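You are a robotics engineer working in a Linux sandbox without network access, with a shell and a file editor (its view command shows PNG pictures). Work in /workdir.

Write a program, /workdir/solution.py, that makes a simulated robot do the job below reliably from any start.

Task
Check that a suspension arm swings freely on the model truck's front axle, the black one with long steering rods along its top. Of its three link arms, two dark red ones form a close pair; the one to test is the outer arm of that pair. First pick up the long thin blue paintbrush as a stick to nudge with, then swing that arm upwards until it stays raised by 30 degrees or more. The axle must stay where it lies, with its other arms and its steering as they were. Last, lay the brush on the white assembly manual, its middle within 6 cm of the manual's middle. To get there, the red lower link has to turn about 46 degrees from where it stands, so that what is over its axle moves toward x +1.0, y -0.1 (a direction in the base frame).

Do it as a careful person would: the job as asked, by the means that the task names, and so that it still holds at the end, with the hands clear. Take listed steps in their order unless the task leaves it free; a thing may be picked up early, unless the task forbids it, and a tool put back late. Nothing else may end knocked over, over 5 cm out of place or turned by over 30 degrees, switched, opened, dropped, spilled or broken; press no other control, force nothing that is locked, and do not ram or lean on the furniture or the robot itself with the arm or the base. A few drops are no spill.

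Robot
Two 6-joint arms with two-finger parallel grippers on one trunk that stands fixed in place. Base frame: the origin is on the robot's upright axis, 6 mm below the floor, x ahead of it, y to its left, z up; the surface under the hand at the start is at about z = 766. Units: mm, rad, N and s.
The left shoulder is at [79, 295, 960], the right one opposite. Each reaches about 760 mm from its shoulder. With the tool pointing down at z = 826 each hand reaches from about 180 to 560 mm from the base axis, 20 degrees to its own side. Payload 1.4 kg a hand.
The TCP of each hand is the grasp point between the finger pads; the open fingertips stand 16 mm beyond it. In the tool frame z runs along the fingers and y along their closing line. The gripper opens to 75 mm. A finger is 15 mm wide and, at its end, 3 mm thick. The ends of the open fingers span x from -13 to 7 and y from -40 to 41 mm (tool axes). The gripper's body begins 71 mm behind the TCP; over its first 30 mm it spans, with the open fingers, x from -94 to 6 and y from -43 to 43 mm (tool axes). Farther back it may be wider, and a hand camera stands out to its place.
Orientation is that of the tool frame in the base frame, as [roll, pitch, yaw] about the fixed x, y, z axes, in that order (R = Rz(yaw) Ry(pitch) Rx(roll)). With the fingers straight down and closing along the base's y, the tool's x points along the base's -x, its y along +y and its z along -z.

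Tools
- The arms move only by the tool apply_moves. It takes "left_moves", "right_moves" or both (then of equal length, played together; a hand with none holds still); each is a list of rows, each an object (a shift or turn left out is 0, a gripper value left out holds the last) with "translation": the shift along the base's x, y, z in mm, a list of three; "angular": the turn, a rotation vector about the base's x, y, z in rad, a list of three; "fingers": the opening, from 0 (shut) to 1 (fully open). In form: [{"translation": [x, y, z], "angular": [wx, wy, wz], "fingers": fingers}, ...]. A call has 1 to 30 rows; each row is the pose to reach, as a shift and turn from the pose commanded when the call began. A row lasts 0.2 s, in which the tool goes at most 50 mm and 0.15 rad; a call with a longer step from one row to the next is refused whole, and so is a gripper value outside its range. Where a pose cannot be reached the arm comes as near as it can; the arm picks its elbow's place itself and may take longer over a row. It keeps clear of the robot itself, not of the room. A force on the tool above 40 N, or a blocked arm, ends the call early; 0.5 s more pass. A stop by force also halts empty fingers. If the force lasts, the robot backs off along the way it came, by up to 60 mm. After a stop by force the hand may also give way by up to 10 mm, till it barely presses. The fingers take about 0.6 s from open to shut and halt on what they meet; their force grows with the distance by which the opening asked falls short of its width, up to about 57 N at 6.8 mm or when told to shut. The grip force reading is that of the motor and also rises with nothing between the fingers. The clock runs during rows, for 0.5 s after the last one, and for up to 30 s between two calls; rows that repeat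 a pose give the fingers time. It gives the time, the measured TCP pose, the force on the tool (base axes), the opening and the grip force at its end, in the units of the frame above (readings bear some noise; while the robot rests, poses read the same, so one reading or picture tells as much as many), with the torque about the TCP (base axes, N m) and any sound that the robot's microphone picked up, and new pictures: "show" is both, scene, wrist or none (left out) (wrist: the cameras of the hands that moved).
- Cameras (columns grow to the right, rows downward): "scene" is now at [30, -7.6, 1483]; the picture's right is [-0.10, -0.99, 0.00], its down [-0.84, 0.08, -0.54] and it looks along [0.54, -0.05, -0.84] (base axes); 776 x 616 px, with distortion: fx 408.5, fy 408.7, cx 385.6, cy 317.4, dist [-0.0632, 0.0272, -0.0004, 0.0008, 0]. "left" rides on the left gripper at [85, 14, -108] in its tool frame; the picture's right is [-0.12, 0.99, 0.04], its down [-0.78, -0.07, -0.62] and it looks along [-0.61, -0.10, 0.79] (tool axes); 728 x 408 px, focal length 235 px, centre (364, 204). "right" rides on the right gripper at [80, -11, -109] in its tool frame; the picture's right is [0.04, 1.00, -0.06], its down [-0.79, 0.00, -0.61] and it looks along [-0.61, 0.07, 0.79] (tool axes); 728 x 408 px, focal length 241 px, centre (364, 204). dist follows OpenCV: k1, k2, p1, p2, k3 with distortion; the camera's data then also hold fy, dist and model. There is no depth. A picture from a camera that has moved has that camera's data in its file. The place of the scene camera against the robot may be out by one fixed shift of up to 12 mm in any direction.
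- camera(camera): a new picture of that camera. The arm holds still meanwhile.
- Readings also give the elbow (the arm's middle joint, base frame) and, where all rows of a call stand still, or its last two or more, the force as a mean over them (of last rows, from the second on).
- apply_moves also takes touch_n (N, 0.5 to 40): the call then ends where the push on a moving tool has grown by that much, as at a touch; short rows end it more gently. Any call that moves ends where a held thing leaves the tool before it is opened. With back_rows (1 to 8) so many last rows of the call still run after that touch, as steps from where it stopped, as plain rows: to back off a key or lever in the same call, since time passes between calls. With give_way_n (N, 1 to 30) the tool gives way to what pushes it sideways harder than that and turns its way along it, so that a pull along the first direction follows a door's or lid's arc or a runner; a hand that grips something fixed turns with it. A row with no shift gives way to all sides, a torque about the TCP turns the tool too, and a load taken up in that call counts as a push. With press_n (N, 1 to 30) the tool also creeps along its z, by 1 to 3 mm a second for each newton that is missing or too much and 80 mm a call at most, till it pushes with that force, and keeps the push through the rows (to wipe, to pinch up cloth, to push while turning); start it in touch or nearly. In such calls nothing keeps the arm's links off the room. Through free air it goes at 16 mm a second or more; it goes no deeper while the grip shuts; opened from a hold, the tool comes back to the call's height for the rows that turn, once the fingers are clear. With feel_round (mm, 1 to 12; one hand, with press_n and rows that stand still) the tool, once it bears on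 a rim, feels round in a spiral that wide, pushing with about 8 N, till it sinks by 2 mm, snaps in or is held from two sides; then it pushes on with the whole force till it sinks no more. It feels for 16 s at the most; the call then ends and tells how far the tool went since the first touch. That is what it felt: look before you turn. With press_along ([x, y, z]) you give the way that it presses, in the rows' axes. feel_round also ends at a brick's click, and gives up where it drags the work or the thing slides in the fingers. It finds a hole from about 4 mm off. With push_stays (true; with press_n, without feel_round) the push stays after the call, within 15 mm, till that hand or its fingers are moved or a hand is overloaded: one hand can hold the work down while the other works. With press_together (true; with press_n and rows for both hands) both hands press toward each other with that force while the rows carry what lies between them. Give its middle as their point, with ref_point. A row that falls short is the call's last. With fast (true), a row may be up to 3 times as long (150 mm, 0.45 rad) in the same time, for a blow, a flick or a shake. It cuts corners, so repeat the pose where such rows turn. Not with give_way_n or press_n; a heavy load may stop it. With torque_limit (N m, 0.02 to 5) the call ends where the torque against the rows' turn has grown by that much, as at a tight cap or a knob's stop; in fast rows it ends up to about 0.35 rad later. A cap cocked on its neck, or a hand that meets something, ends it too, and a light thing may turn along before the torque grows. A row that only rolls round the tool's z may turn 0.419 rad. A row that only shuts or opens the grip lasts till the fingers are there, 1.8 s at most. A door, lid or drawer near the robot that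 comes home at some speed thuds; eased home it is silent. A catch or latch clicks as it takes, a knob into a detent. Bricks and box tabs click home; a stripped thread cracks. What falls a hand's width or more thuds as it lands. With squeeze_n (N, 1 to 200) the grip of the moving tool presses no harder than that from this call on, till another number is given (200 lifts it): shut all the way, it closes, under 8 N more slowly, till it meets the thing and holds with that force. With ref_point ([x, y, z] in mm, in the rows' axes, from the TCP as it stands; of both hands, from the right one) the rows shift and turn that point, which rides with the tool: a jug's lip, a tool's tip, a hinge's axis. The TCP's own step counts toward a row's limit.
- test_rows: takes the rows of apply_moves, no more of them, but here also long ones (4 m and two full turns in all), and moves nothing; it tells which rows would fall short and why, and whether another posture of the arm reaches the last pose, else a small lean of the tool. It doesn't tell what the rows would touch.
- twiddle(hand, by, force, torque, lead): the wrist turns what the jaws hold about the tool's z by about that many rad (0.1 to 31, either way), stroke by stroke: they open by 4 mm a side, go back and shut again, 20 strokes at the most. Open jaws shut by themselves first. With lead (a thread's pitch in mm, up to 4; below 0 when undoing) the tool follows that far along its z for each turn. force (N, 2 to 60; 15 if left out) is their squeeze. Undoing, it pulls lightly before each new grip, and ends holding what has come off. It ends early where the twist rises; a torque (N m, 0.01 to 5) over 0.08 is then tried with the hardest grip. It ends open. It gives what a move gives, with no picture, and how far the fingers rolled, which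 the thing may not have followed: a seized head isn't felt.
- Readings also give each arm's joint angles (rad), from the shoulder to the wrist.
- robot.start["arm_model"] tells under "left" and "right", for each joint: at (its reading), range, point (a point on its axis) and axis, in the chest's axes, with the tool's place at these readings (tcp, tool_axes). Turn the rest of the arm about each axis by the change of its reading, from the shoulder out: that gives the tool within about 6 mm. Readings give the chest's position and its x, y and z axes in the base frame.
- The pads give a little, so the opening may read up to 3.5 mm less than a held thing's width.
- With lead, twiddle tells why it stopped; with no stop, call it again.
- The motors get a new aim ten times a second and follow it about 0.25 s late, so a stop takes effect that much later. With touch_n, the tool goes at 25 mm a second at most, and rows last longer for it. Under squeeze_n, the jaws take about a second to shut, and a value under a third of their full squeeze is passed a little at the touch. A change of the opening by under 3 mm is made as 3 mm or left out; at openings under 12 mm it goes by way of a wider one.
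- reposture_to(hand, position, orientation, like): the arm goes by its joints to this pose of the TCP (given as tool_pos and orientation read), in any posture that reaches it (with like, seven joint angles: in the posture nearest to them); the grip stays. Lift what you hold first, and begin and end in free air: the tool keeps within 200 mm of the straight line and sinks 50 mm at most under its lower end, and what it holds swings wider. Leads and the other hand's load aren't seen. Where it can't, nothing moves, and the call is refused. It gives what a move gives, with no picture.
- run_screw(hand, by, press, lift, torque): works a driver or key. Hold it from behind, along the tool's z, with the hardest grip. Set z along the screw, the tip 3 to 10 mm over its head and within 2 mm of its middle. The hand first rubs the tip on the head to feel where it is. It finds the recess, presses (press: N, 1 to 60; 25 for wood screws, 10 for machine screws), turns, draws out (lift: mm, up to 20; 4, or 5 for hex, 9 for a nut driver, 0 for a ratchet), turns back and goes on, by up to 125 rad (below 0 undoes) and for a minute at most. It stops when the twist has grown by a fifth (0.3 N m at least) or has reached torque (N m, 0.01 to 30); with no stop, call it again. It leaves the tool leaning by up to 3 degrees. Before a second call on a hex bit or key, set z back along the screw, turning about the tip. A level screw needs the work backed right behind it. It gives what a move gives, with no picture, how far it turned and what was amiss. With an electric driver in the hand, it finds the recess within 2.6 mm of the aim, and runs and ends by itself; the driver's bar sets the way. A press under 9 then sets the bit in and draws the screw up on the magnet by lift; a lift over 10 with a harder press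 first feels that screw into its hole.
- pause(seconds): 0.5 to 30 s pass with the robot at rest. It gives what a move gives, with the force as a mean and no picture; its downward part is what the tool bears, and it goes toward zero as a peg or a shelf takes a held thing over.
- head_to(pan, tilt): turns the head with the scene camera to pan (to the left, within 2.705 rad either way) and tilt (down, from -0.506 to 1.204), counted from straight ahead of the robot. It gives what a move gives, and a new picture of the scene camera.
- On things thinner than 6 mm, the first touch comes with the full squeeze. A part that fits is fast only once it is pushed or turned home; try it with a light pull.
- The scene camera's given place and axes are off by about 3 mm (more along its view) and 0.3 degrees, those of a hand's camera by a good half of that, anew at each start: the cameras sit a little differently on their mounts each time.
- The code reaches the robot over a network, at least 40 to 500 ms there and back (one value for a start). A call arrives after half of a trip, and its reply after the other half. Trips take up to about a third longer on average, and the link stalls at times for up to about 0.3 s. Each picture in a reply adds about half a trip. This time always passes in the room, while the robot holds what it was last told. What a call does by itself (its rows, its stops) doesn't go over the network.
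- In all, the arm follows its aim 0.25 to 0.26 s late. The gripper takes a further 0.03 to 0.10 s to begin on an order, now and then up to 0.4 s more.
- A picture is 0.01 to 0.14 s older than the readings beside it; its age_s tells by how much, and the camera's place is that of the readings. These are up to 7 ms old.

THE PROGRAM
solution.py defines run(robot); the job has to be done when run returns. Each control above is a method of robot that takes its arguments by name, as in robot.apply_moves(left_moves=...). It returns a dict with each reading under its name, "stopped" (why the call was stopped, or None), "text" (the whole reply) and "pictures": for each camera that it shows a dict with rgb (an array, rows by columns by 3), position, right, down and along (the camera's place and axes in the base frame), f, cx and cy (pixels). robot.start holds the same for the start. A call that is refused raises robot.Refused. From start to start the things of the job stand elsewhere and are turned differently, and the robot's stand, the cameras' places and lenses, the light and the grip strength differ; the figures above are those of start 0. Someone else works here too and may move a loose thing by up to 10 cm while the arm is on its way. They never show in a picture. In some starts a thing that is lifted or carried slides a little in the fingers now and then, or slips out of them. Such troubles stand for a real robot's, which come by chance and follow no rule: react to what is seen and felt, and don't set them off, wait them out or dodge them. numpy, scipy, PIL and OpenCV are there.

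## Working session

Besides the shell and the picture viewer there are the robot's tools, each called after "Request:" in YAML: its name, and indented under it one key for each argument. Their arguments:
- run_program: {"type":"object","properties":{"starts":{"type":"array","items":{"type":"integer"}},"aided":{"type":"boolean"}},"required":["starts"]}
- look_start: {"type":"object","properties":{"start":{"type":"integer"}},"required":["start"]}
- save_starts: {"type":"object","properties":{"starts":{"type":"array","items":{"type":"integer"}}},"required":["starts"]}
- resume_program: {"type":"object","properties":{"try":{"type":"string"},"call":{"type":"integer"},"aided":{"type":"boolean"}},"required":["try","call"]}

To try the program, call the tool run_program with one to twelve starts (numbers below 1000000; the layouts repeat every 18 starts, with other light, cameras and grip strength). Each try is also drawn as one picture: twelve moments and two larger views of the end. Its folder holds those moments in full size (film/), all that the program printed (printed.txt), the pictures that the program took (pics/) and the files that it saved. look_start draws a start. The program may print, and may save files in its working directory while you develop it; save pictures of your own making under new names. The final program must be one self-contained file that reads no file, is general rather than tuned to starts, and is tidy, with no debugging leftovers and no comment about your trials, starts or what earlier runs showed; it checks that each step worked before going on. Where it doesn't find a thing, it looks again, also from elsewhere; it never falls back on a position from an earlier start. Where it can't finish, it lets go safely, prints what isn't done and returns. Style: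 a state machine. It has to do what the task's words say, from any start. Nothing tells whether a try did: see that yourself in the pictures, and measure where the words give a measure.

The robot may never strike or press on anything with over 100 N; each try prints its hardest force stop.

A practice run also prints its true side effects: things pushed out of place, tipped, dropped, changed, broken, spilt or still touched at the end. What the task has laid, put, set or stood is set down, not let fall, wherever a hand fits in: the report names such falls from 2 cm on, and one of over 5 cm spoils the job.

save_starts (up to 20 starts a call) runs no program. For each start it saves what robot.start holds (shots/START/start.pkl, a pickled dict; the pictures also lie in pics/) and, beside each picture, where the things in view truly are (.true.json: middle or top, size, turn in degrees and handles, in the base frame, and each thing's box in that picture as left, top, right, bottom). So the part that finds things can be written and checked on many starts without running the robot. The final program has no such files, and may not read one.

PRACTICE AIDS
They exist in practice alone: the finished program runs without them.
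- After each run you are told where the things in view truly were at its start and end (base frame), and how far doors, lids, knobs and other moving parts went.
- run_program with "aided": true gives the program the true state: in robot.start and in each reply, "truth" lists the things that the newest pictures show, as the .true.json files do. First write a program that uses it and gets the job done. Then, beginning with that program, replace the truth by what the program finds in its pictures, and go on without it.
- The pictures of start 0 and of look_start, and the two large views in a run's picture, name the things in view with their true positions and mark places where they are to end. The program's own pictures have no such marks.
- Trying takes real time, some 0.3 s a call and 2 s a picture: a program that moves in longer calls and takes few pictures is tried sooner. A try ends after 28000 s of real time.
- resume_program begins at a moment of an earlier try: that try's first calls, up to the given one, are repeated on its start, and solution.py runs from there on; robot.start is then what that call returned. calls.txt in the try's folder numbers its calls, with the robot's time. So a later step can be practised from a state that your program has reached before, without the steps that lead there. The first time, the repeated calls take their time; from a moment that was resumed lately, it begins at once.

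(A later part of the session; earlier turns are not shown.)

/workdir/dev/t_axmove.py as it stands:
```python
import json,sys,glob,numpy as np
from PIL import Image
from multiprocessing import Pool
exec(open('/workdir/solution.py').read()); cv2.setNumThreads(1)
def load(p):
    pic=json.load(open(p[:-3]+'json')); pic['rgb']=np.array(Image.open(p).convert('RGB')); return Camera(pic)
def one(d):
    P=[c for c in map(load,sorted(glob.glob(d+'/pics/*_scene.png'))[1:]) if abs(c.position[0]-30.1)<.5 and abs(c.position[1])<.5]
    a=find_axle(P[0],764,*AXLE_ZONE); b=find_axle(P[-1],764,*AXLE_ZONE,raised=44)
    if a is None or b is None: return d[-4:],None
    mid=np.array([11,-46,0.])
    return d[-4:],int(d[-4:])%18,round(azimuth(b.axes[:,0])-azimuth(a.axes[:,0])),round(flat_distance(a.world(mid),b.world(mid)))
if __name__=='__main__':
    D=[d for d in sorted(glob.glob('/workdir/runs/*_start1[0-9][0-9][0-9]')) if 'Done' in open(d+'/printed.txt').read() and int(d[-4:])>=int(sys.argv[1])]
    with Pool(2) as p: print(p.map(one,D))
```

Request:
run_program:
  starts: [1063,1064,1065,1066,1067,1068,1069,1070,1071]

```text
start 1063: the program ran to its end; ended at 178 s after 99 calls; force stops 0; side effects: none; picture: runs/057_start1063/film.png
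truly, at the start (base frame, mm): grease brush middle [280.0, -164.0, 764.0], turned -98.0 degrees; red lower link middle [474.0, 226.0, 768.0], turned to -0.8 degrees (shut 0.0, open 53.0); assembly manual middle [418.0, -288.0, 762.0], turned 175.0 degrees; red upper link middle [475.0, 200.0, 777.0], turned to -0.6 degrees (shut 0.0, open 55.0); front lower link middle [474.0, 164.0, 774.0], turned to -0.6 degrees (shut 0.0, open 45.0); drag link middle [540.0, 157.0, 809.0], turned to 0.4 degrees (shut 0.0, open -70.0); tie rod middle [545.0, 175.0, 804.0], turned to -0.0 degrees (shut 0.0, open 33.0); front axle middle [533.0, 178.0, 777.0], turned 85.0 degrees; right steering knuckle middle [546.0, 263.0, 780.0], turned to 0.0 degrees (shut 0.0, open 32.0); left steering knuckle middle [530.0, 92.0, 780.0], turned to 0.0 degrees (shut 0.0, open 32.0); link bracket middle [472.0, -25.0, 764.0], turned -65.0 degrees; right front stub shaft middle [547.0, 279.0, 776.0], turned to 0.0 degrees (shut 0.0, open 360.0); manual page middle [418.0, -288.0, 765.0], its own corners [[538.0, -159.0, 766.0], [324.0, -139.0, 765.0], [298.0, -416.0, 765.0], [512.0, -436.0, 766.0]], 100% lying open; servo lead middle [513.0, 11.0, 764.0]; loop strap length middle [571.0, -28.0, 811.0], turned to -0.0 degrees (shut 0.0, open 75.0); loop strap length middle [576.0, -32.0, 816.0], turned to -0.0 degrees (shut 0.0, open 75.0)
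truly, at the end (base frame, mm): grease brush middle [415.0, -292.0, 769.0], turned -94.0 degrees; red lower link middle [488.0, 224.0, 802.0], turned to 42.8 degrees (shut 0.0, open 53.0); assembly manual middle [418.0, -288.0, 762.0], turned 175.0 degrees; steering wheel middle [355.0, -709.0, 906.0], turned to -0.0 degrees (shut 0.0, open 35.0); receiver box middle [381.0, -625.0, 785.0], turned -83.0 degrees; servo horn middle [502.0, -535.0, 802.0], turned to 25.0 degrees (shut 0.0, open 90.0); radio switch middle [406.0, -730.0, 945.0], turned to -24.0 degrees (shut -24.0, open 24.0); bind button middle [395.0, -651.0, 778.0], slid to -0.0 (shut 0.0, open 2.0); spare servo middle [493.0, -536.0, 779.0], turned -34.0 degrees; manual page middle [418.0, -288.0, 765.0], its own corners [[538.0, -159.0, 766.0], [324.0, -139.0, 765.0], [298.0, -416.0, 765.0], [512.0, -436.0, 766.0]], 100% lying open; upper case spine middle [510.0, 518.0, 767.0], turned to 0.2 degrees (shut 0.0, open 100.0); radio transmitter middle [390.0, -746.0, 867.0], turned -170.0 degrees; bit handle middle [524.0, 489.0, 775.0], turned 107.0 degrees; tool case middle [528.0, 457.0, 768.0], turned -73.0 degrees; tool case lid middle [528.0, 454.0, 764.0], turned to 0.2 degrees (shut 0.0, open 100.0); hex bit middle [551.0, 471.0, 772.0], turned 107.0 degrees
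truly, parts that move: red lower link turns from 0 (shut) to 53 (open) degrees: -0.8 at the start, -0.8 to 42.8 on the way, 42.8 at the end; red upper link turns from 0 (shut) to 55 (open) degrees: -0.6 at the start, -0.9 to -0.6 on the way, -0.9 at the end; front lower link turns from 0 (shut) to 45 (open) degrees: -0.6 at the start, -0.9 to -0.6 on the way, -0.9 at the end; drag link turns from 0 (shut) to -70 (open) degrees: 0.4 at the start, 0.4 to 0.6 on the way, 0.6 at the end; tie rod turns from 0 (shut) to 33 (open) degrees: -0 at the start, -0.1 to -0 on the way, -0.1 at the end; right steering knuckle turns from 0 (shut) to 32 (open) degrees: 0 at the start, 0 to 0.1 on the way, 0.1 at the end; left steering knuckle turns from 0 (shut) to 32 (open) degrees: 0 at the start, 0 to 0.1 on the way, 0.1 at the end; right front stub shaft turns from 0 (shut) to 360 (open) degrees: 0 at the start, 0 to 0 on the way, 0 at the end
Done: the arm stays raised by 43 degrees, and the brush lies 10 mm from the manual's middle.

start 1064: the program ran to its end; ended at 227 s after 104 calls; force stops 0; side effects: none; picture: runs/057_start1064/film.png
truly, at the start (base frame, mm): grease brush middle [254.0, 111.0, 762.0], turned -111.0 degrees; red lower link middle [424.0, 327.0, 765.0], turned to -0.8 degrees (shut 0.0, open 53.0); assembly manual middle [464.0, -162.0, 760.0], turned 1.0 degrees; red upper link middle [430.0, 302.0, 775.0], turned to -0.6 degrees (shut 0.0, open 55.0); front lower link middle [436.0, 266.0, 772.0], turned to -0.6 degrees (shut 0.0, open 45.0); link bracket middle [453.0, 56.0, 762.0], turned -60.0 degrees; drag link middle [502.0, 272.0, 806.0], turned to 0.4 degrees (shut 0.0, open -70.0); tie rod middle [504.0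, 291.0, 801.0], turned to -0.0 degrees (shut 0.0, open 33.0); servo lead middle [472.0, 133.0, 762.0]; front axle middle [491.0, 292.0, 775.0], turned 96.0 degrees; servo plug middle [468.0, 191.0, 761.0], turned -7.0 degrees; loop strap length middle [530.0, 79.0, 814.0], turned to -0.0 degrees (shut 0.0, open 75.0); loop strap length middle [527.0, 85.0, 808.0], turned to -0.0 degrees (shut 0.0, open 75.0); loop strap length middle [525.0, 87.0, 800.0], turned to -0.1 degrees (shut 0.0, open 75.0); right steering knuckle middle [488.0, 378.0, 778.0], turned to 0.0 degrees (shut 0.0, open 32.0); hex bit middle [453.0, 417.0, 769.0], turned 104.0 degrees
truly, at the end (base frame, mm): grease brush middle [452.0, -158.0, 767.0], turned -90.0 degrees; red lower link middle [439.0, 328.0, 801.0], turned to 43.4 degrees (shut 0.0, open 53.0); assembly manual middle [464.0, -162.0, 760.0], turned 1.0 degrees; bit handle middle [413.0, 491.0, 773.0], turned 104.0 degrees; upper case spine middle [401.0, 520.0, 764.0], turned to 0.2 degrees (shut 0.0, open 100.0); tool case middle [416.0, 458.0, 766.0], turned -76.0 degrees; tool case lid middle [416.0, 456.0, 762.0], turned to 0.2 degrees (shut 0.0, open 100.0); hex bit middle [440.0, 470.0, 769.0], turned 104.0 degrees; hex bit middle [441.0, 460.0, 769.0], turned 104.0 degrees; hex bit middle [445.0, 449.0, 769.0], turned 104.0 degrees; hex bit middle [446.0, 438.0, 769.0], turned 104.0 degrees; hex bit middle [449.0, 428.0, 769.0], turned 104.0 degrees; hex bit middle [453.0, 417.0, 769.0], turned 104.0 degrees; radio switch middle [534.0, -602.0, 943.0], turned to -24.0 degrees (shut -24.0, open 24.0); right front stub shaft middle [485.0, 394.0, 774.0], turned to 0.0 degrees (shut 0.0, open 360.0); red upper link middle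 [430.0, 302.0, 774.0], turned to -1.0 degrees (shut 0.0, open 55.0)
truly, parts that move: red lower link turns from 0 (shut) to 53 (open) degrees: -0.8 at the start, -0.8 to 43.4 on the way, 43.4 at the end; red upper link turns from 0 (shut) to 55 (open) degrees: -0.6 at the start, -1 to -0.6 on the way, -1 at the end; front lower link turns from 0 (shut) to 45 (open) degrees: -0.6 at the start, -1 to -0.6 on the way, -1 at the end; drag link turns from 0 (shut) to -70 (open) degrees: 0.4 at the start, 0.4 to 0.7 on the way, 0.7 at the end; tie rod turns from 0 (shut) to 33 (open) degrees: -0 at the start, -0.1 to -0 on the way, -0.1 at the end; loop strap length turns from 0 (shut) to 75 (open) degrees: -0 at the start, -0 to -0 on the way, -0 at the end; loop strap length turns from 0 (shut) to 75 (open) degrees: -0 at the start, -0 to -0 on the way, -0 at the end; loop strap length turns from 0 (shut) to 75 (open) degrees: -0.1 at the start, -0.1 to -0.1 on the way, -0.1 at the end
Done: the arm stays raised by 42 degrees, and the brush lies 5 mm from the manual's middle.

start 1065: the program ran to its end; ended at 172 s after 93 calls; force stops 0; side effects: none; picture: runs/057_start1065/film.png
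truly, at the start (base frame, mm): grease brush middle [226.0, 38.0, 767.0], turned 84.0 degrees; red lower link middle [461.0, 348.0, 770.0], turned to -0.8 degrees (shut 0.0, open 53.0); assembly manual middle [537.0, -153.0, 765.0], turned -172.0 degrees; red upper link middle [465.0, 323.0, 779.0], turned to -0.6 degrees (shut 0.0, open 55.0); front lower link middle [467.0, 287.0, 777.0], turned to -0.6 degrees (shut 0.0, open 45.0); right steering knuckle middle [529.0, 393.0, 783.0], turned to 0.0 degrees (shut 0.0, open 32.0); tie rod middle [537.0, 306.0, 806.0], turned to -0.0 degrees (shut 0.0, open 33.0); drag link middle [533.0, 287.0, 811.0], turned to 0.4 degrees (shut 0.0, open -70.0); right front stub shaft middle [527.0, 409.0, 779.0], turned to 0.0 degrees (shut 0.0, open 360.0); front axle middle [525.0, 307.0, 780.0], turned 91.0 degrees; servo plug middle [451.0, 201.0, 766.0], turned -3.0 degrees; link bracket middle [447.0, 56.0, 767.0], turned -49.0 degrees; left steering knuckle middle [531.0, 221.0, 783.0], turned to 0.0 degrees (shut 0.0, open 32.0); loop strap length middle [514.0, 92.0, 818.0], turned to -0.0 degrees (shut 0.0, open 75.0); loop strap length middle [511.0, 97.0, 813.0], turned to -0.0 degrees (shut 0.0, open 75.0); servo lead middle [455.0, 144.0, 766.0]
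truly, at the end (base frame, mm): grease brush middle [542.0, -159.0, 772.0], turned -81.0 degrees; red lower link middle [476.0, 348.0, 806.0], turned to 43.9 degrees (shut 0.0, open 53.0); assembly manual middle [537.0, -153.0, 765.0], turned -172.0 degrees; steering wheel middle [488.0, -615.0, 909.0], turned to -0.0 degrees (shut 0.0, open 35.0); radio switch middle [522.0, -571.0, 948.0], turned to -24.0 degrees (shut -24.0, open 24.0); bind button middle [492.0, -462.0, 780.0], slid to -0.0 (shut 0.0, open 2.0); receiver box middle [488.0, -433.0, 788.0], turned -105.0 degrees; red upper link middle [465.0, 323.0, 779.0], turned to -0.8 degrees (shut 0.0, open 55.0); radio transmitter middle [533.0, -591.0, 869.0], turned -94.0 degrees; right front stub shaft middle [527.0, 409.0, 779.0], turned to 0.0 degrees (shut 0.0, open 360.0); right steering knuckle middle [528.0, 393.0, 783.0], turned to 0.1 degrees (shut 0.0, open 32.0); front lower link middle [467.0, 286.0, 776.0], turned to -0.9 degrees (shut 0.0, open 45.0); tool case middle [554.0, 502.0, 772.0], turned -79.0 degrees; tool case lid middle [553.0, 499.0, 767.0], turned to 0.2 degrees (shut 0.0, open 100.0); bit handle middle [552.0, 539.0, 780.0], turned 101.0 degrees; upper case spine middle [541.0, 572.0, 770.0], turned to 0.2 degrees (shut 0.0, open 100.0)
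truly, parts that move: red lower link turns from 0 (shut) to 53 (open) degrees: -0.8 at the start, -0.8 to 43.9 on the way, 43.9 at the end; red upper link turns from 0 (shut) to 55 (open) degrees: -0.6 at the start, -0.8 to -0.6 on the way, -0.8 at the end; front lower link turns from 0 (shut) to 45 (open) degrees: -0.6 at the start, -0.9 to -0.6 on the way, -0.9 at the end; right steering knuckle turns from 0 (shut) to 32 (open) degrees: 0 at the start, 0 to 0.1 on the way, 0.1 at the end; tie rod turns from 0 (shut) to 33 (open) degrees: -0 at the start, -0.1 to -0 on the way, -0.1 at the end; drag link turns from 0 (shut) to -70 (open) degrees: 0.4 at the start, 0.4 to 0.6 on the way, 0.6 at the end; right front stub shaft turns from 0 (shut) to 360 (open) degrees: 0 at the start, 0 to 0 on the way, 0 at the end; left steering knuckle turns from 0 (shut) to 32 (open) degrees: 0 at the start, 0 to 0.1 on the way, 0.1 at the end
Done: the arm stays raised by 45 degrees, and the brush lies 16 mm from the manual's middle.

start 1066: the program ran to its end; ended at 192 s after 96 calls; force stops 0; side effects: none; picture: runs/057_start1066/film.png
truly, at the start (base frame, mm): grease brush middle [369.0, 27.0, 763.0], turned 116.0 degrees; red lower link middle [494.0, 192.0, 766.0], turned to -0.8 degrees (shut 0.0, open 53.0); assembly manual middle [472.0, -293.0, 761.0], turned 95.0 degrees; link bracket middle [472.0, -57.0, 763.0], turned -12.0 degrees; loop strap length middle [548.0, -80.0, 815.0], turned to -0.0 degrees (shut 0.0, open 75.0); loop strap length middle [546.0, -72.0, 815.0], turned to -0.0 degrees (shut 0.0, open 75.0); loop strap length middle [545.0, -67.0, 809.0], turned to -0.0 degrees (shut 0.0, open 75.0); loop strap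 length middle [543.0, -64.0, 801.0], turned to -0.1 degrees (shut 0.0, open 75.0); loop strap length middle [541.0, -63.0, 790.0], turned to -0.1 degrees (shut 0.0, open 75.0); loop strap length middle [541.0, -64.0, 778.0], turned to -0.0 degrees (shut 0.0, open 75.0); hook strap middle [594.0, -98.0, 836.0], turned to -0.0 degrees (shut 0.0, open 75.0); manual page middle [472.0, -293.0, 764.0], its own corners [[620.0, -387.0, 765.0], [600.0, -173.0, 764.0], [323.0, -199.0, 764.0], [343.0, -413.0, 765.0]], 100% lying open; hook strap length middle [588.0, -96.0, 821.0], turned to -0.0 degrees (shut 0.0, open 75.0); servo lead middle [499.0, -8.0, 763.0]; hook strap length middle [581.0, -93.0, 804.0], turned to -0.0 degrees (shut 0.0, open 75.0); hook strap length middle [577.0, -91.0, 790.0], turned to -0.0 degrees (shut 0.0, open 75.0)
truly, at the end (base frame, mm): grease brush middle [474.0, -288.0, 769.0], turned -174.0 degrees; red lower link middle [510.0, 190.0, 802.0], turned to 44.2 degrees (shut 0.0, open 53.0); assembly manual middle [472.0, -293.0, 761.0], turned 95.0 degrees; radio switch middle [416.0, -755.0, 944.0], turned to -24.0 degrees (shut -24.0, open 24.0); upper case spine middle [517.0, 405.0, 766.0], turned to 0.2 degrees (shut 0.0, open 100.0); steering wheel middle [366.0, -779.0, 905.0], turned to -0.0 degrees (shut 0.0, open 35.0); manual page middle [472.0, -293.0, 764.0], its own corners [[620.0, -387.0, 765.0], [600.0, -173.0, 764.0], [323.0, -199.0, 764.0], [343.0, -413.0, 765.0]], 100% lying open; bit handle middle [542.0, 380.0, 776.0], turned 128.0 degrees; servo horn middle [579.0, -542.0, 801.0], turned to 25.0 degrees (shut 0.0, open 90.0); receiver box middle [490.0, -666.0, 784.0], turned -125.0 degrees; radio transmitter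 middle [417.0, -778.0, 866.0], turned -121.0 degrees; spare servo middle [569.0, -541.0, 777.0], turned -42.0 degrees; throttle trigger middle [404.0, -799.0, 860.0], turned to -0.0 degrees (shut 0.0, open 22.0); tool case middle [560.0, 349.0, 768.0], turned -52.0 degrees; tool case lid middle [561.0, 346.0, 764.0], turned to 0.2 degrees (shut 0.0, open 100.0); hex bit middle [578.0, 372.0, 772.0], turned 128.0 degrees
truly, parts that move: red lower link turns from 0 (shut) to 53 (open) degrees: -0.8 at the start, -0.8 to 44.2 on the way, 44.2 at the end; loop strap length turns from 0 (shut) to 75 (open) degrees: -0 at the start, -0 to -0 on the way, -0 at the end; loop strap length turns from 0 (shut) to 75 (open) degrees: -0 at the start, -0 to -0 on the way, -0 at the end; loop strap length turns from 0 (shut) to 75 (open) degrees: -0 at the start, -0 to -0 on the way, -0 at the end; loop strap length turns from 0 (shut) to 75 (open) degrees: -0.1 at the start, -0.1 to -0.1 on the way, -0.1 at the end; loop strap length turns from 0 (shut) to 75 (open) degrees: -0.1 at the start, -0.1 to -0.1 on the way, -0.1 at the end; loop strap length turns from 0 (shut) to 75 (open) degrees: -0 at the start, -0 to -0 on the way, -0 at the end; hook strap turns from 0 (shut) to 75 (open) degrees: -0 at the start, -0 to -0 on the way, -0 at the end
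Done: the arm stays raised by 44 degrees, and the brush lies 5 mm from the manual's middle.

start 1067: the program ran to its end; ended at 143 s after 83 calls; force stops 0; side effects: none; picture: runs/057_start1067/film.png
truly, at the start (base frame, mm): grease brush middle [259.0, -83.0, 760.0], turned -127.0 degrees; red lower link middle [505.0, 258.0, 763.0], turned to -0.8 degrees (shut 0.0, open 53.0); assembly manual middle [534.0, -255.0, 758.0], turned 85.0 degrees; red upper link middle [506.0, 232.0, 773.0], turned to -0.6 degrees (shut 0.0, open 55.0); front lower link middle [503.0, 196.0, 770.0], turned to -0.6 degrees (shut 0.0, open 45.0); tie rod middle [575.0, 206.0, 799.0], turned to -0.0 degrees (shut 0.0, open 33.0); right steering knuckle middle [578.0, 293.0, 776.0], turned to 0.0 degrees (shut 0.0, open 32.0); drag link middle [569.0, 187.0, 804.0], turned to 0.4 degrees (shut 0.0, open -70.0); right front stub shaft middle [579.0, 310.0, 772.0], turned to 0.0 degrees (shut 0.0, open 360.0); front axle middle [563.0, 209.0, 773.0], turned 83.0 degrees; link bracket middle [467.0, -27.0, 760.0], turned -35.0 degrees; loop strap middle [519.0, -47.0, 801.0], turned to -0.0 degrees (shut 0.0, open 75.0); left steering knuckle middle [558.0, 122.0, 776.0], turned to 0.0 degrees (shut 0.0, open 32.0); loop strap length middle [525.0, -37.0, 808.0], turned to -0.0 degrees (shut 0.0, open 75.0); loop strap length middle [530.0, -28.0, 812.0], turned to -0.0 degrees (shut 0.0, open 75.0); loop strap length middle [533.0, -20.0, 812.0], turned to -0.0 degrees (shut 0.0, open 75.0)
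truly, at the end (base frame, mm): grease brush middle [538.0, -244.0, 766.0], turned 180.0 degrees; red lower link middle [520.0, 256.0, 799.0], turned to 43.3 degrees (shut 0.0, open 53.0); assembly manual middle [534.0, -255.0, 758.0], turned 85.0 degrees; radio switch middle [344.0, -675.0, 941.0], turned to -24.0 degrees (shut -24.0, open 24.0); steering wheel middle [316.0, -722.0, 902.0], turned to -0.0 degrees (shut 0.0, open 35.0); radio transmitter middle [358.0, -693.0, 863.0], turned -87.0 degrees; receiver box middle [441.0, -535.0, 781.0], turned -110.0 degrees; upper case spine middle [568.0, 560.0, 763.0], turned to 0.1 degrees (shut 0.0, open 100.0); bit handle middle [583.0, 530.0, 772.0], turned 108.0 degrees; tool case middle [588.0, 496.0, 765.0], turned -72.0 degrees; servo horn middle [610.0, -487.0, 798.0], turned to 25.0 degrees (shut 0.0, open 90.0); tool case lid middle [588.0, 493.0, 760.0], turned to 0.2 degrees (shut 0.0, open 100.0); spare servo middle [602.0, -482.0, 774.0], turned -65.0 degrees; pack lead middle [553.0, -625.0, 759.0]; teal pack's plug middle [573.0, -587.0, 759.0], turned -174.0 degrees; red upper link middle [506.0, 232.0, 773.0], turned to -0.8 degrees (shut 0.0, open 55.0)
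truly, parts that move: red lower link turns from 0 (shut) to 53 (open) degrees: -0.8 at the start, -0.8 to 43.3 on the way, 43.3 at the end; red upper link turns from 0 (shut) to 55 (open) degrees: -0.6 at the start, -0.8 to -0.6 on the way, -0.8 at the end; front lower link turns from 0 (shut) to 45 (open) degrees: -0.6 at the start, -0.8 to -0.6 on the way, -0.8 at the end; tie rod turns from 0 (shut) to 33 (open) degrees: -0 at the start, -0.1 to -0 on the way, -0.1 at the end; right steering knuckle turns from 0 (shut) to 32 (open) degrees: 0 at the start, 0 to 0.1 on the way, 0.1 at the end; drag link turns from 0 (shut) to -70 (open) degrees: 0.4 at the start, 0.4 to 0.6 on the way, 0.6 at the end; right front stub shaft turns from 0 (shut) to 360 (open) degrees: 0 at the start, 0 to 0 on the way, 0 at the end; loop strap turns from 0 (shut) to 75 (open) degrees: -0 at the start, -0 to -0 on the way, -0 at the end
Done: the arm stays raised by 42 degrees, and the brush lies 11 mm from the manual's middle.

start 1068: the program ran to its end; ended at 323 s after 176 calls; force stops 0; side effects: none; picture: runs/057_start1068/film.png
truly, at the start (base frame, mm): grease brush middle [351.0, 73.0, 760.0], turned 26.0 degrees; red lower link middle [446.0, 369.0, 764.0], turned to -0.8 degrees (shut 0.0, open 53.0); assembly manual middle [582.0, -114.0, 758.0], turned -175.0 degrees; red upper link middle [453.0, 345.0, 773.0], turned to -0.6 degrees (shut 0.0, open 55.0); front lower link middle [459.0, 309.0, 770.0], turned to -0.6 degrees (shut 0.0, open 45.0); drag link middle [525.0, 316.0, 805.0], turned to 0.4 degrees (shut 0.0, open -70.0); tie rod middle [526.0, 335.0, 800.0], turned to -0.0 degrees (shut 0.0, open 33.0); front axle middle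 [514.0, 335.0, 774.0], turned 97.0 degrees; link bracket middle [492.0, 95.0, 761.0], turned 6.0 degrees; right steering knuckle middle [509.0, 421.0, 777.0], turned to 0.0 degrees (shut 0.0, open 32.0); servo plug middle [493.0, 234.0, 760.0], turned -9.0 degrees; left steering knuckle middle [529.0, 250.0, 777.0], turned to 0.0 degrees (shut 0.0, open 32.0); servo lead middle [497.0, 176.0, 760.0]; loop strap length middle [555.0, 123.0, 812.0], turned to -0.0 degrees (shut 0.0, open 75.0); loop strap length middle [548.0, 130.0, 776.0], turned to -0.0 degrees (shut 0.0, open 75.0); manual page middle [582.0, -114.0, 762.0], its own corners [[677.0, 34.0, 762.0], [463.0, 16.0, 762.0], [486.0, -261.0, 762.0], [701.0, -243.0, 762.0]], 100% lying open
truly, at the end (base frame, mm): grease brush middle [574.0, -95.0, 766.0], turned -81.0 degrees; red lower link middle [461.0, 370.0, 800.0], turned to 44.0 degrees (shut 0.0, open 53.0); assembly manual middle [582.0, -114.0, 758.0], turned -175.0 degrees; steering wheel middle [489.0, -591.0, 903.0], turned to -0.0 degrees (shut 0.0, open 35.0); red upper link middle [453.0, 343.0, 773.0], turned to -0.9 degrees (shut 0.0, open 55.0); right front stub shaft middle [505.0, 437.0, 773.0], turned to 0.0 degrees (shut 0.0, open 360.0); right steering knuckle middle [508.0, 420.0, 777.0], turned to 0.1 degrees (shut 0.0, open 32.0); front lower link middle [459.0, 307.0, 770.0], turned to -0.9 degrees (shut 0.0, open 45.0); radio transmitter middle [536.0, -610.0, 863.0], turned -144.0 degrees; tool case middle [497.0, 602.0, 765.0], turned -94.0 degrees; tool case lid middle [496.0, 600.0, 761.0], turned to 0.2 degrees (shut 0.0, open 100.0); hex bit middle [521.0, 549.0, 769.0], turned 86.0 degrees; hex bit middle [521.0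, 560.0, 769.0], turned 86.0 degrees; tie rod middle [526.0, 335.0, 800.0], turned to -0.1 degrees (shut 0.0, open 33.0); hex bit middle [521.0, 572.0, 769.0], turned 86.0 degrees; drag link middle [525.0, 316.0, 805.0], turned to 0.6 degrees (shut 0.0, open -70.0)
truly, parts that move: red lower link turns from 0 (shut) to 53 (open) degrees: -0.8 at the start, -0.8 to 44 on the way, 44 at the end; red upper link turns from 0 (shut) to 55 (open) degrees: -0.6 at the start, -0.9 to -0.6 on the way, -0.9 at the end; front lower link turns from 0 (shut) to 45 (open) degrees: -0.6 at the start, -0.9 to -0.6 on the way, -0.9 at the end; drag link turns from 0 (shut) to -70 (open) degrees: 0.4 at the start, 0.4 to 0.6 on the way, 0.6 at the end; tie rod turns from 0 (shut) to 33 (open) degrees: -0 at the start, -0.1 to -0 on the way, -0.1 at the end; right steering knuckle turns from 0 (shut) to 32 (open) degrees: 0 at the start, 0 to 0.1 on the way, 0.1 at the end; left steering knuckle turns from 0 (shut) to 32 (open) degrees: 0 at the start, 0 to 0.1 on the way, 0.1 at the end; loop strap length turns from 0 (shut) to 75 (open) degrees: -0 at the start, -0 to -0 on the way, -0 at the end
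raise_link: the left arm was stopped: stopped in row 4 (left hand): the held thing left the tool; the commanded pose is now the measured one
raise_link: the link is not raised enough
pick_up: the left arm was stopped: stopped in row 5 (left hand): the held thing left the tool; the commanded pose is now the measured one
pick_up: the left arm was stopped: stopped in row 5 (left hand): the held thing left the tool; the commanded pose is now the measured one
Done: the arm stays raised by 45 degrees, and the brush lies 10 mm from the manual's middle.

start 1069: the program ran to its end; ended at 211 s after 103 calls; force stops 0; side effects: none; picture: runs/057_start1069/film.png
truly, at the start (base frame, mm): grease brush middle [183.0, 44.0, 757.0], turned 113.0 degrees; red lower link middle [493.0, 282.0, 760.0], turned to -0.8 degrees (shut 0.0, open 53.0); assembly manual middle [537.0, -230.0, 755.0], turned 86.0 degrees; hex bit middle [472.0, 383.0, 765.0], turned 23.0 degrees; link bracket middle [502.0, -51.0, 757.0], turned -29.0 degrees; hex bit middle [483.0, 388.0, 765.0], turned 23.0 degrees; loop strap middle [526.0, 31.0, 798.0], turned to -0.0 degrees (shut 0.0, open 75.0); loop strap length middle [532.0, 41.0, 805.0], turned to -0.0 degrees (shut 0.0, open 75.0); hex bit middle [493.0, 394.0, 765.0], turned 23.0 degrees; loop strap length middle [537.0, 49.0, 809.0], turned to -0.0 degrees (shut 0.0, open 75.0); hex bit middle [505.0, 397.0, 765.0], turned 23.0 degrees; hook strap middle [563.0, 8.0, 830.0], turned to -0.0 degrees (shut 0.0, open 75.0); red upper link middle [495.0, 257.0, 769.0], turned to -0.6 degrees (shut 0.0, open 55.0); loop strap length middle [540.0, 57.0, 808.0], turned to -0.0 degrees (shut 0.0, open 75.0); hook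 strap length middle [560.0, 13.0, 815.0], turned to -0.0 degrees (shut 0.0, open 75.0); hex bit middle [515.0, 402.0, 765.0], turned 23.0 degrees
truly, at the end (base frame, mm): grease brush middle [541.0, -228.0, 762.0], turned 176.0 degrees; red lower link middle [508.0, 279.0, 796.0], turned to 44.5 degrees (shut 0.0, open 53.0); assembly manual middle [537.0, -229.0, 755.0], turned 86.0 degrees; steering wheel middle [402.0, -675.0, 899.0], turned to -0.0 degrees (shut 0.0, open 35.0); bind button middle [462.0, -556.0, 770.0], slid to -0.0 (shut 0.0, open 2.0); receiver box middle [473.0, -529.0, 778.0], turned -134.0 degrees; hex bit middle [472.0, 383.0, 765.0], turned 23.0 degrees; hex bit middle [483.0, 388.0, 765.0], turned 23.0 degrees; hex bit middle [493.0, 394.0, 765.0], turned 23.0 degrees; servo horn middle [520.0, -411.0, 795.0], turned to 25.0 degrees (shut 0.0, open 90.0); radio transmitter middle [444.0, -703.0, 859.0], turned -156.0 degrees; tool case middle [509.0, 429.0, 762.0], turned -157.0 degrees; tool case lid middle [506.0, 428.0, 757.0], turned to 0.2 degrees (shut 0.0, open 100.0); hex bit middle [505.0, 397.0, 765.0], turned 23.0 degrees; spare servo middle [511.0, -410.0, 771.0], turned -47.0 degrees; hex bit middle [515.0, 402.0, 765.0], turned 23.0 degrees
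truly, parts that move: red lower link turns from 0 (shut) to 53 (open) degrees: -0.8 at the start, -1.1 to 44.5 on the way, 44.5 at the end; loop strap turns from 0 (shut) to 75 (open) degrees: -0 at the start, -0 to -0 on the way, -0 at the end; loop strap length turns from 0 (shut) to 75 (open) degrees: -0 at the start, -0 to -0 on the way, -0 at the end; loop strap length turns from 0 (shut) to 75 (open) degrees: -0 at the start, -0 to -0 on the way, -0 at the end; hook strap turns from 0 (shut) to 75 (open) degrees: -0 at the start, -0 to -0 on the way, -0 at the end; red upper link turns from 0 (shut) to 55 (open) degrees: -0.6 at the start, -1 to -0.6 on the way, -1 at the end; loop strap length turns from 0 (shut) to 75 (open) degrees: -0 at the start, -0 to -0 on the way, -0 at the end; hook strap length turns from 0 (shut) to 75 (open) degrees: -0 at the start, -0 to -0 on the way, -0 at the end
Done: the arm stays raised by 45 degrees, and the brush lies 11 mm from the manual's middle.

start 1070: the program ran to its end; ended at 149 s after 79 calls; force stops 0; side effects: none; picture: runs/057_start1070/film.png
truly, at the start (base frame, mm): grease brush middle [284.0, 146.0, 759.0], turned -91.0 degrees; red lower link middle [480.0, 299.0, 762.0], turned to -0.8 degrees (shut 0.0, open 53.0); assembly manual middle [488.0, -201.0, 757.0], turned -107.0 degrees; red upper link middle [483.0, 273.0, 772.0], turned to -0.6 degrees (shut 0.0, open 55.0); front lower link middle [483.0, 237.0, 769.0], turned to -0.6 degrees (shut 0.0, open 45.0); hex bit middle [470.0, 419.0, 767.0], turned 59.0 degrees; hex bit middle [475.0, 429.0, 767.0], turned 59.0 degrees; hex bit middle [480.0, 440.0, 767.0], turned 59.0 degrees; hex bit middle [488.0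, 448.0, 767.0], turned 59.0 degrees; drag link middle [550.0, 234.0, 803.0], turned to 0.4 degrees (shut 0.0, open -70.0); tie rod middle [554.0, 252.0, 798.0], turned to -0.0 degrees (shut 0.0, open 33.0); tool case middle [473.0, 477.0, 763.0], turned -121.0 degrees; tool case lid middle [471.0, 475.0, 759.0], turned to 0.2 degrees (shut 0.0, open 100.0); hex bit middle [493.0, 459.0, 767.0], turned 59.0 degrees; right steering knuckle middle [550.0, 340.0, 775.0], turned to 0.0 degrees (shut 0.0, open 32.0); front axle middle [542.0, 254.0, 772.0], turned 88.0 degrees
truly, at the end (base frame, mm): grease brush middle [494.0, -213.0, 764.0], turned 163.0 degrees; red lower link middle [494.0, 297.0, 797.0], turned to 43.1 degrees (shut 0.0, open 53.0); assembly manual middle [488.0, -201.0, 757.0], turned -107.0 degrees; steering wheel middle [419.0, -679.0, 901.0], turned to -0.0 degrees (shut 0.0, open 35.0); radio switch middle [467.0, -652.0, 940.0], turned to -24.0 degrees (shut -24.0, open 24.0); tool case middle [473.0, 477.0, 763.0], turned -121.0 degrees; tool case lid middle [471.0, 475.0, 759.0], turned to 0.2 degrees (shut 0.0, open 100.0); hex bit middle [470.0, 419.0, 767.0], turned 59.0 degrees; hex bit middle [475.0, 429.0, 767.0], turned 59.0 degrees; hex bit middle [480.0, 440.0, 767.0], turned 59.0 degrees; hex bit middle [488.0, 448.0, 767.0], turned 59.0 degrees; hex bit middle [493.0, 459.0, 767.0], turned 59.0 degrees; bit handle middle [495.0, 503.0, 770.0], turned 59.0 degrees; radio transmitter middle [469.0, -674.0, 862.0], turned -117.0 degrees; hex bit middle [500.0, 468.0, 767.0], turned 59.0 degrees; receiver box middle [507.0, -482.0, 780.0], turned -88.0 degrees
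truly, parts that move: red lower link turns from 0 (shut) to 53 (open) degrees: -0.8 at the start, -0.8 to 43.1 on the way, 43.1 at the end; red upper link turns from 0 (shut) to 55 (open) degrees: -0.6 at the start, -1 to -0.6 on the way, -1 at the end; front lower link turns from 0 (shut) to 45 (open) degrees: -0.6 at the start, -1 to -0.6 on the way, -1 at the end; drag link turns from 0 (shut) to -70 (open) degrees: 0.4 at the start, 0.4 to 0.7 on the way, 0.7 at the end; tie rod turns from 0 (shut) to 33 (open) degrees: -0 at the start, -0.1 to -0 on the way, -0.1 at the end; tool case lid turns from 0 (shut) to 100 (open) degrees: 0.2 at the start, 0.2 to 0.2 on the way, 0.2 at the end; right steering knuckle turns from 0 (shut) to 32 (open) degrees: 0 at the start, 0 to 0.1 on the way, 0.1 at the end; receiver switch turns from -24 (shut) to 24 (open) degrees: -24 at the start, -24 to -24 on the way, -24 at the end
Done: the arm stays raised by 44 degrees, and the brush lies 18 mm from the manual's middle.

start 1071: the program ran to its end; ended at 153 s after 77 calls; force stops 0; side effects: none; picture: runs/057_start1071/film.png
truly, at the start (base frame, mm): grease brush middle [351.0, -34.0, 773.0], turned -99.0 degrees; red lower link middle [492.0, 256.0, 776.0], turned to -0.8 degrees (shut 0.0, open 53.0); assembly manual middle [547.0, -231.0, 771.0], turned -4.0 degrees; red upper link middle [496.0, 231.0, 786.0], turned to -0.6 degrees (shut 0.0, open 55.0); front lower link middle [497.0, 194.0, 783.0], turned to -0.7 degrees (shut 0.0, open 45.0); drag link middle [563.0, 193.0, 817.0], turned to 0.4 degrees (shut 0.0, open -70.0); tie rod middle [567.0, 212.0, 812.0], turned to -0.0 degrees (shut 0.0, open 33.0); link bracket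 middle [513.0, -8.0, 773.0], turned -102.0 degrees; front axle middle [555.0, 213.0, 786.0], turned 90.0 degrees; right steering knuckle middle [561.0, 299.0, 789.0], turned to 0.0 degrees (shut 0.0, open 32.0); left steering knuckle middle [560.0, 127.0, 789.0], turned to 0.0 degrees (shut 0.0, open 32.0); loop strap length middle [587.0, 7.0, 825.0], turned to -0.0 degrees (shut 0.0, open 75.0); loop strap length middle [588.0, 15.0, 825.0], turned to -0.0 degrees (shut 0.0, open 75.0); servo lead middle [550.0, 81.0, 773.0]; manual page middle [547.0, -231.0, 774.0], its own corners [[430.0, -361.0, 775.0], [644.0, -377.0, 774.0], [665.0, -100.0, 774.0], [451.0, -84.0, 775.0]], 100% lying open; loop strap length middle [587.0, 21.0, 819.0], turned to -0.0 degrees (shut 0.0, open 75.0)
truly, at the end (base frame, mm): grease brush middle [550.0, -223.0, 779.0], turned -92.0 degrees; red lower link middle [508.0, 256.0, 812.0], turned to 44.3 degrees (shut 0.0, open 53.0); assembly manual middle [548.0, -231.0, 771.0], turned -4.0 degrees; steering wheel middle [405.0, -707.0, 915.0], turned to -0.0 degrees (shut 0.0, open 35.0); radio switch middle [460.0, -701.0, 954.0], turned to -24.0 degrees (shut -24.0, open 24.0); radio transmitter middle [454.0, -723.0, 876.0], turned -140.0 degrees; tool case middle [553.0, 447.0, 778.0], turned -90.0 degrees; tool case lid middle [552.0, 445.0, 773.0], turned to 0.2 degrees (shut 0.0, open 100.0); bit handle middle [558.0, 481.0, 784.0], turned 90.0 degrees; upper case spine middle [553.0, 513.0, 776.0], turned to 0.2 degrees (shut 0.0, open 100.0); hex bit middle [580.0, 454.0, 781.0], turned 90.0 degrees; hex bit middle [579.0, 442.0, 781.0], turned 90.0 degrees; hex bit middle [578.0, 419.0, 781.0], turned 90.0 degrees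; hex bit middle [580.0, 431.0, 781.0], turned 90.0 degrees; hex bit middle [579.0, 408.0, 781.0], turned 90.0 degrees; servo horn middle [606.0, -428.0, 811.0], turned to 25.0 degrees (shut 0.0, open 90.0)
truly, parts that move: red lower link turns from 0 (shut) to 53 (open) degrees: -0.8 at the start, -2.8 to 44.3 on the way, 44.3 at the end; red upper link turns from 0 (shut) to 55 (open) degrees: -0.6 at the start, -1 to -0.6 on the way, -1 at the end; front lower link turns from 0 (shut) to 45 (open) degrees: -0.7 at the start, -1 to -0.7 on the way, -1 at the end; drag link turns from 0 (shut) to -70 (open) degrees: 0.4 at the start, 0.4 to 0.7 on the way, 0.7 at the end; tie rod turns from 0 (shut) to 33 (open) degrees: -0 at the start, -0.1 to -0 on the way, -0.1 at the end; right steering knuckle turns from 0 (shut) to 32 (open) degrees: 0 at the start, 0 to 0.1 on the way, 0.1 at the end; left steering knuckle turns from 0 (shut) to 32 (open) degrees: 0 at the start, 0 to 0.1 on the way, 0.1 at the end; loop strap length turns from 0 (shut) to 75 (open) degrees: -0 at the start, -0 to -0 on the way, -0 at the end
Done: the arm stays raised by 45 degrees, and the brush lies 8 mm from the manual's middle.
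```

View /workdir/runs/057_start1068/film.png

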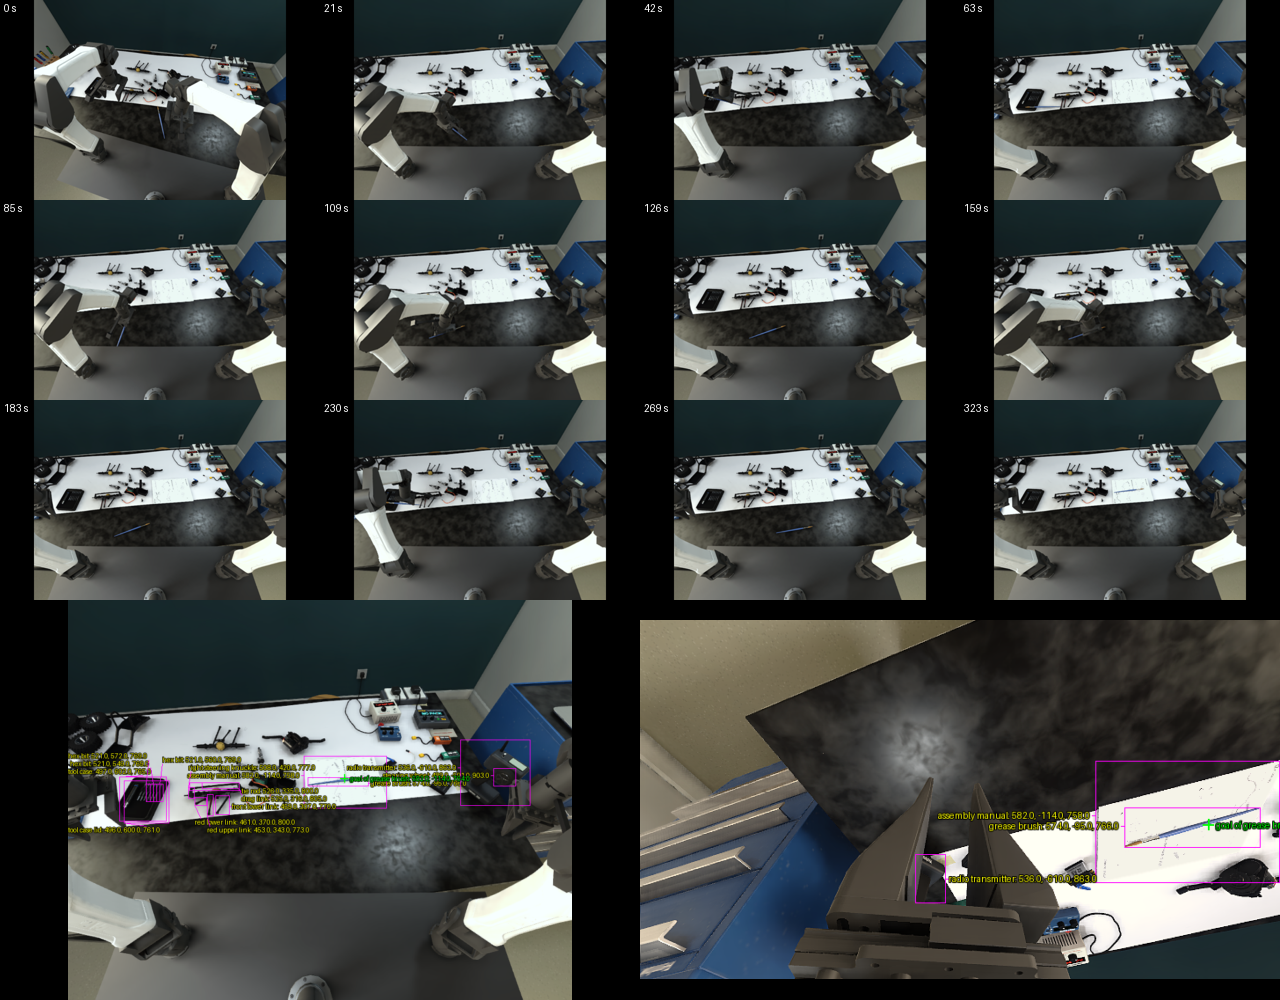

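```bash
cd /workdir && python dev/t_axmove.py 1063; ls runs/057_start1068; grep -n -i "left the tool" -B3 -A2 runs/057_start1068/calls.txt | cut -c1-260
```

```text
[('1063', 1, 1, 1), ('1064', 2, 0, 0), ('1065', 3, -1, 1), ('1066', 4, -1, 1), ('1067', 5, -1, 1), ('1068', 6, 1, 1), ('1069', 7, 1, 1), ('1070', 8, 2, 0), ('1071', 9, 0, 1)]
calls.txt
film
film.png
pics
printed.txt
solution.py
```

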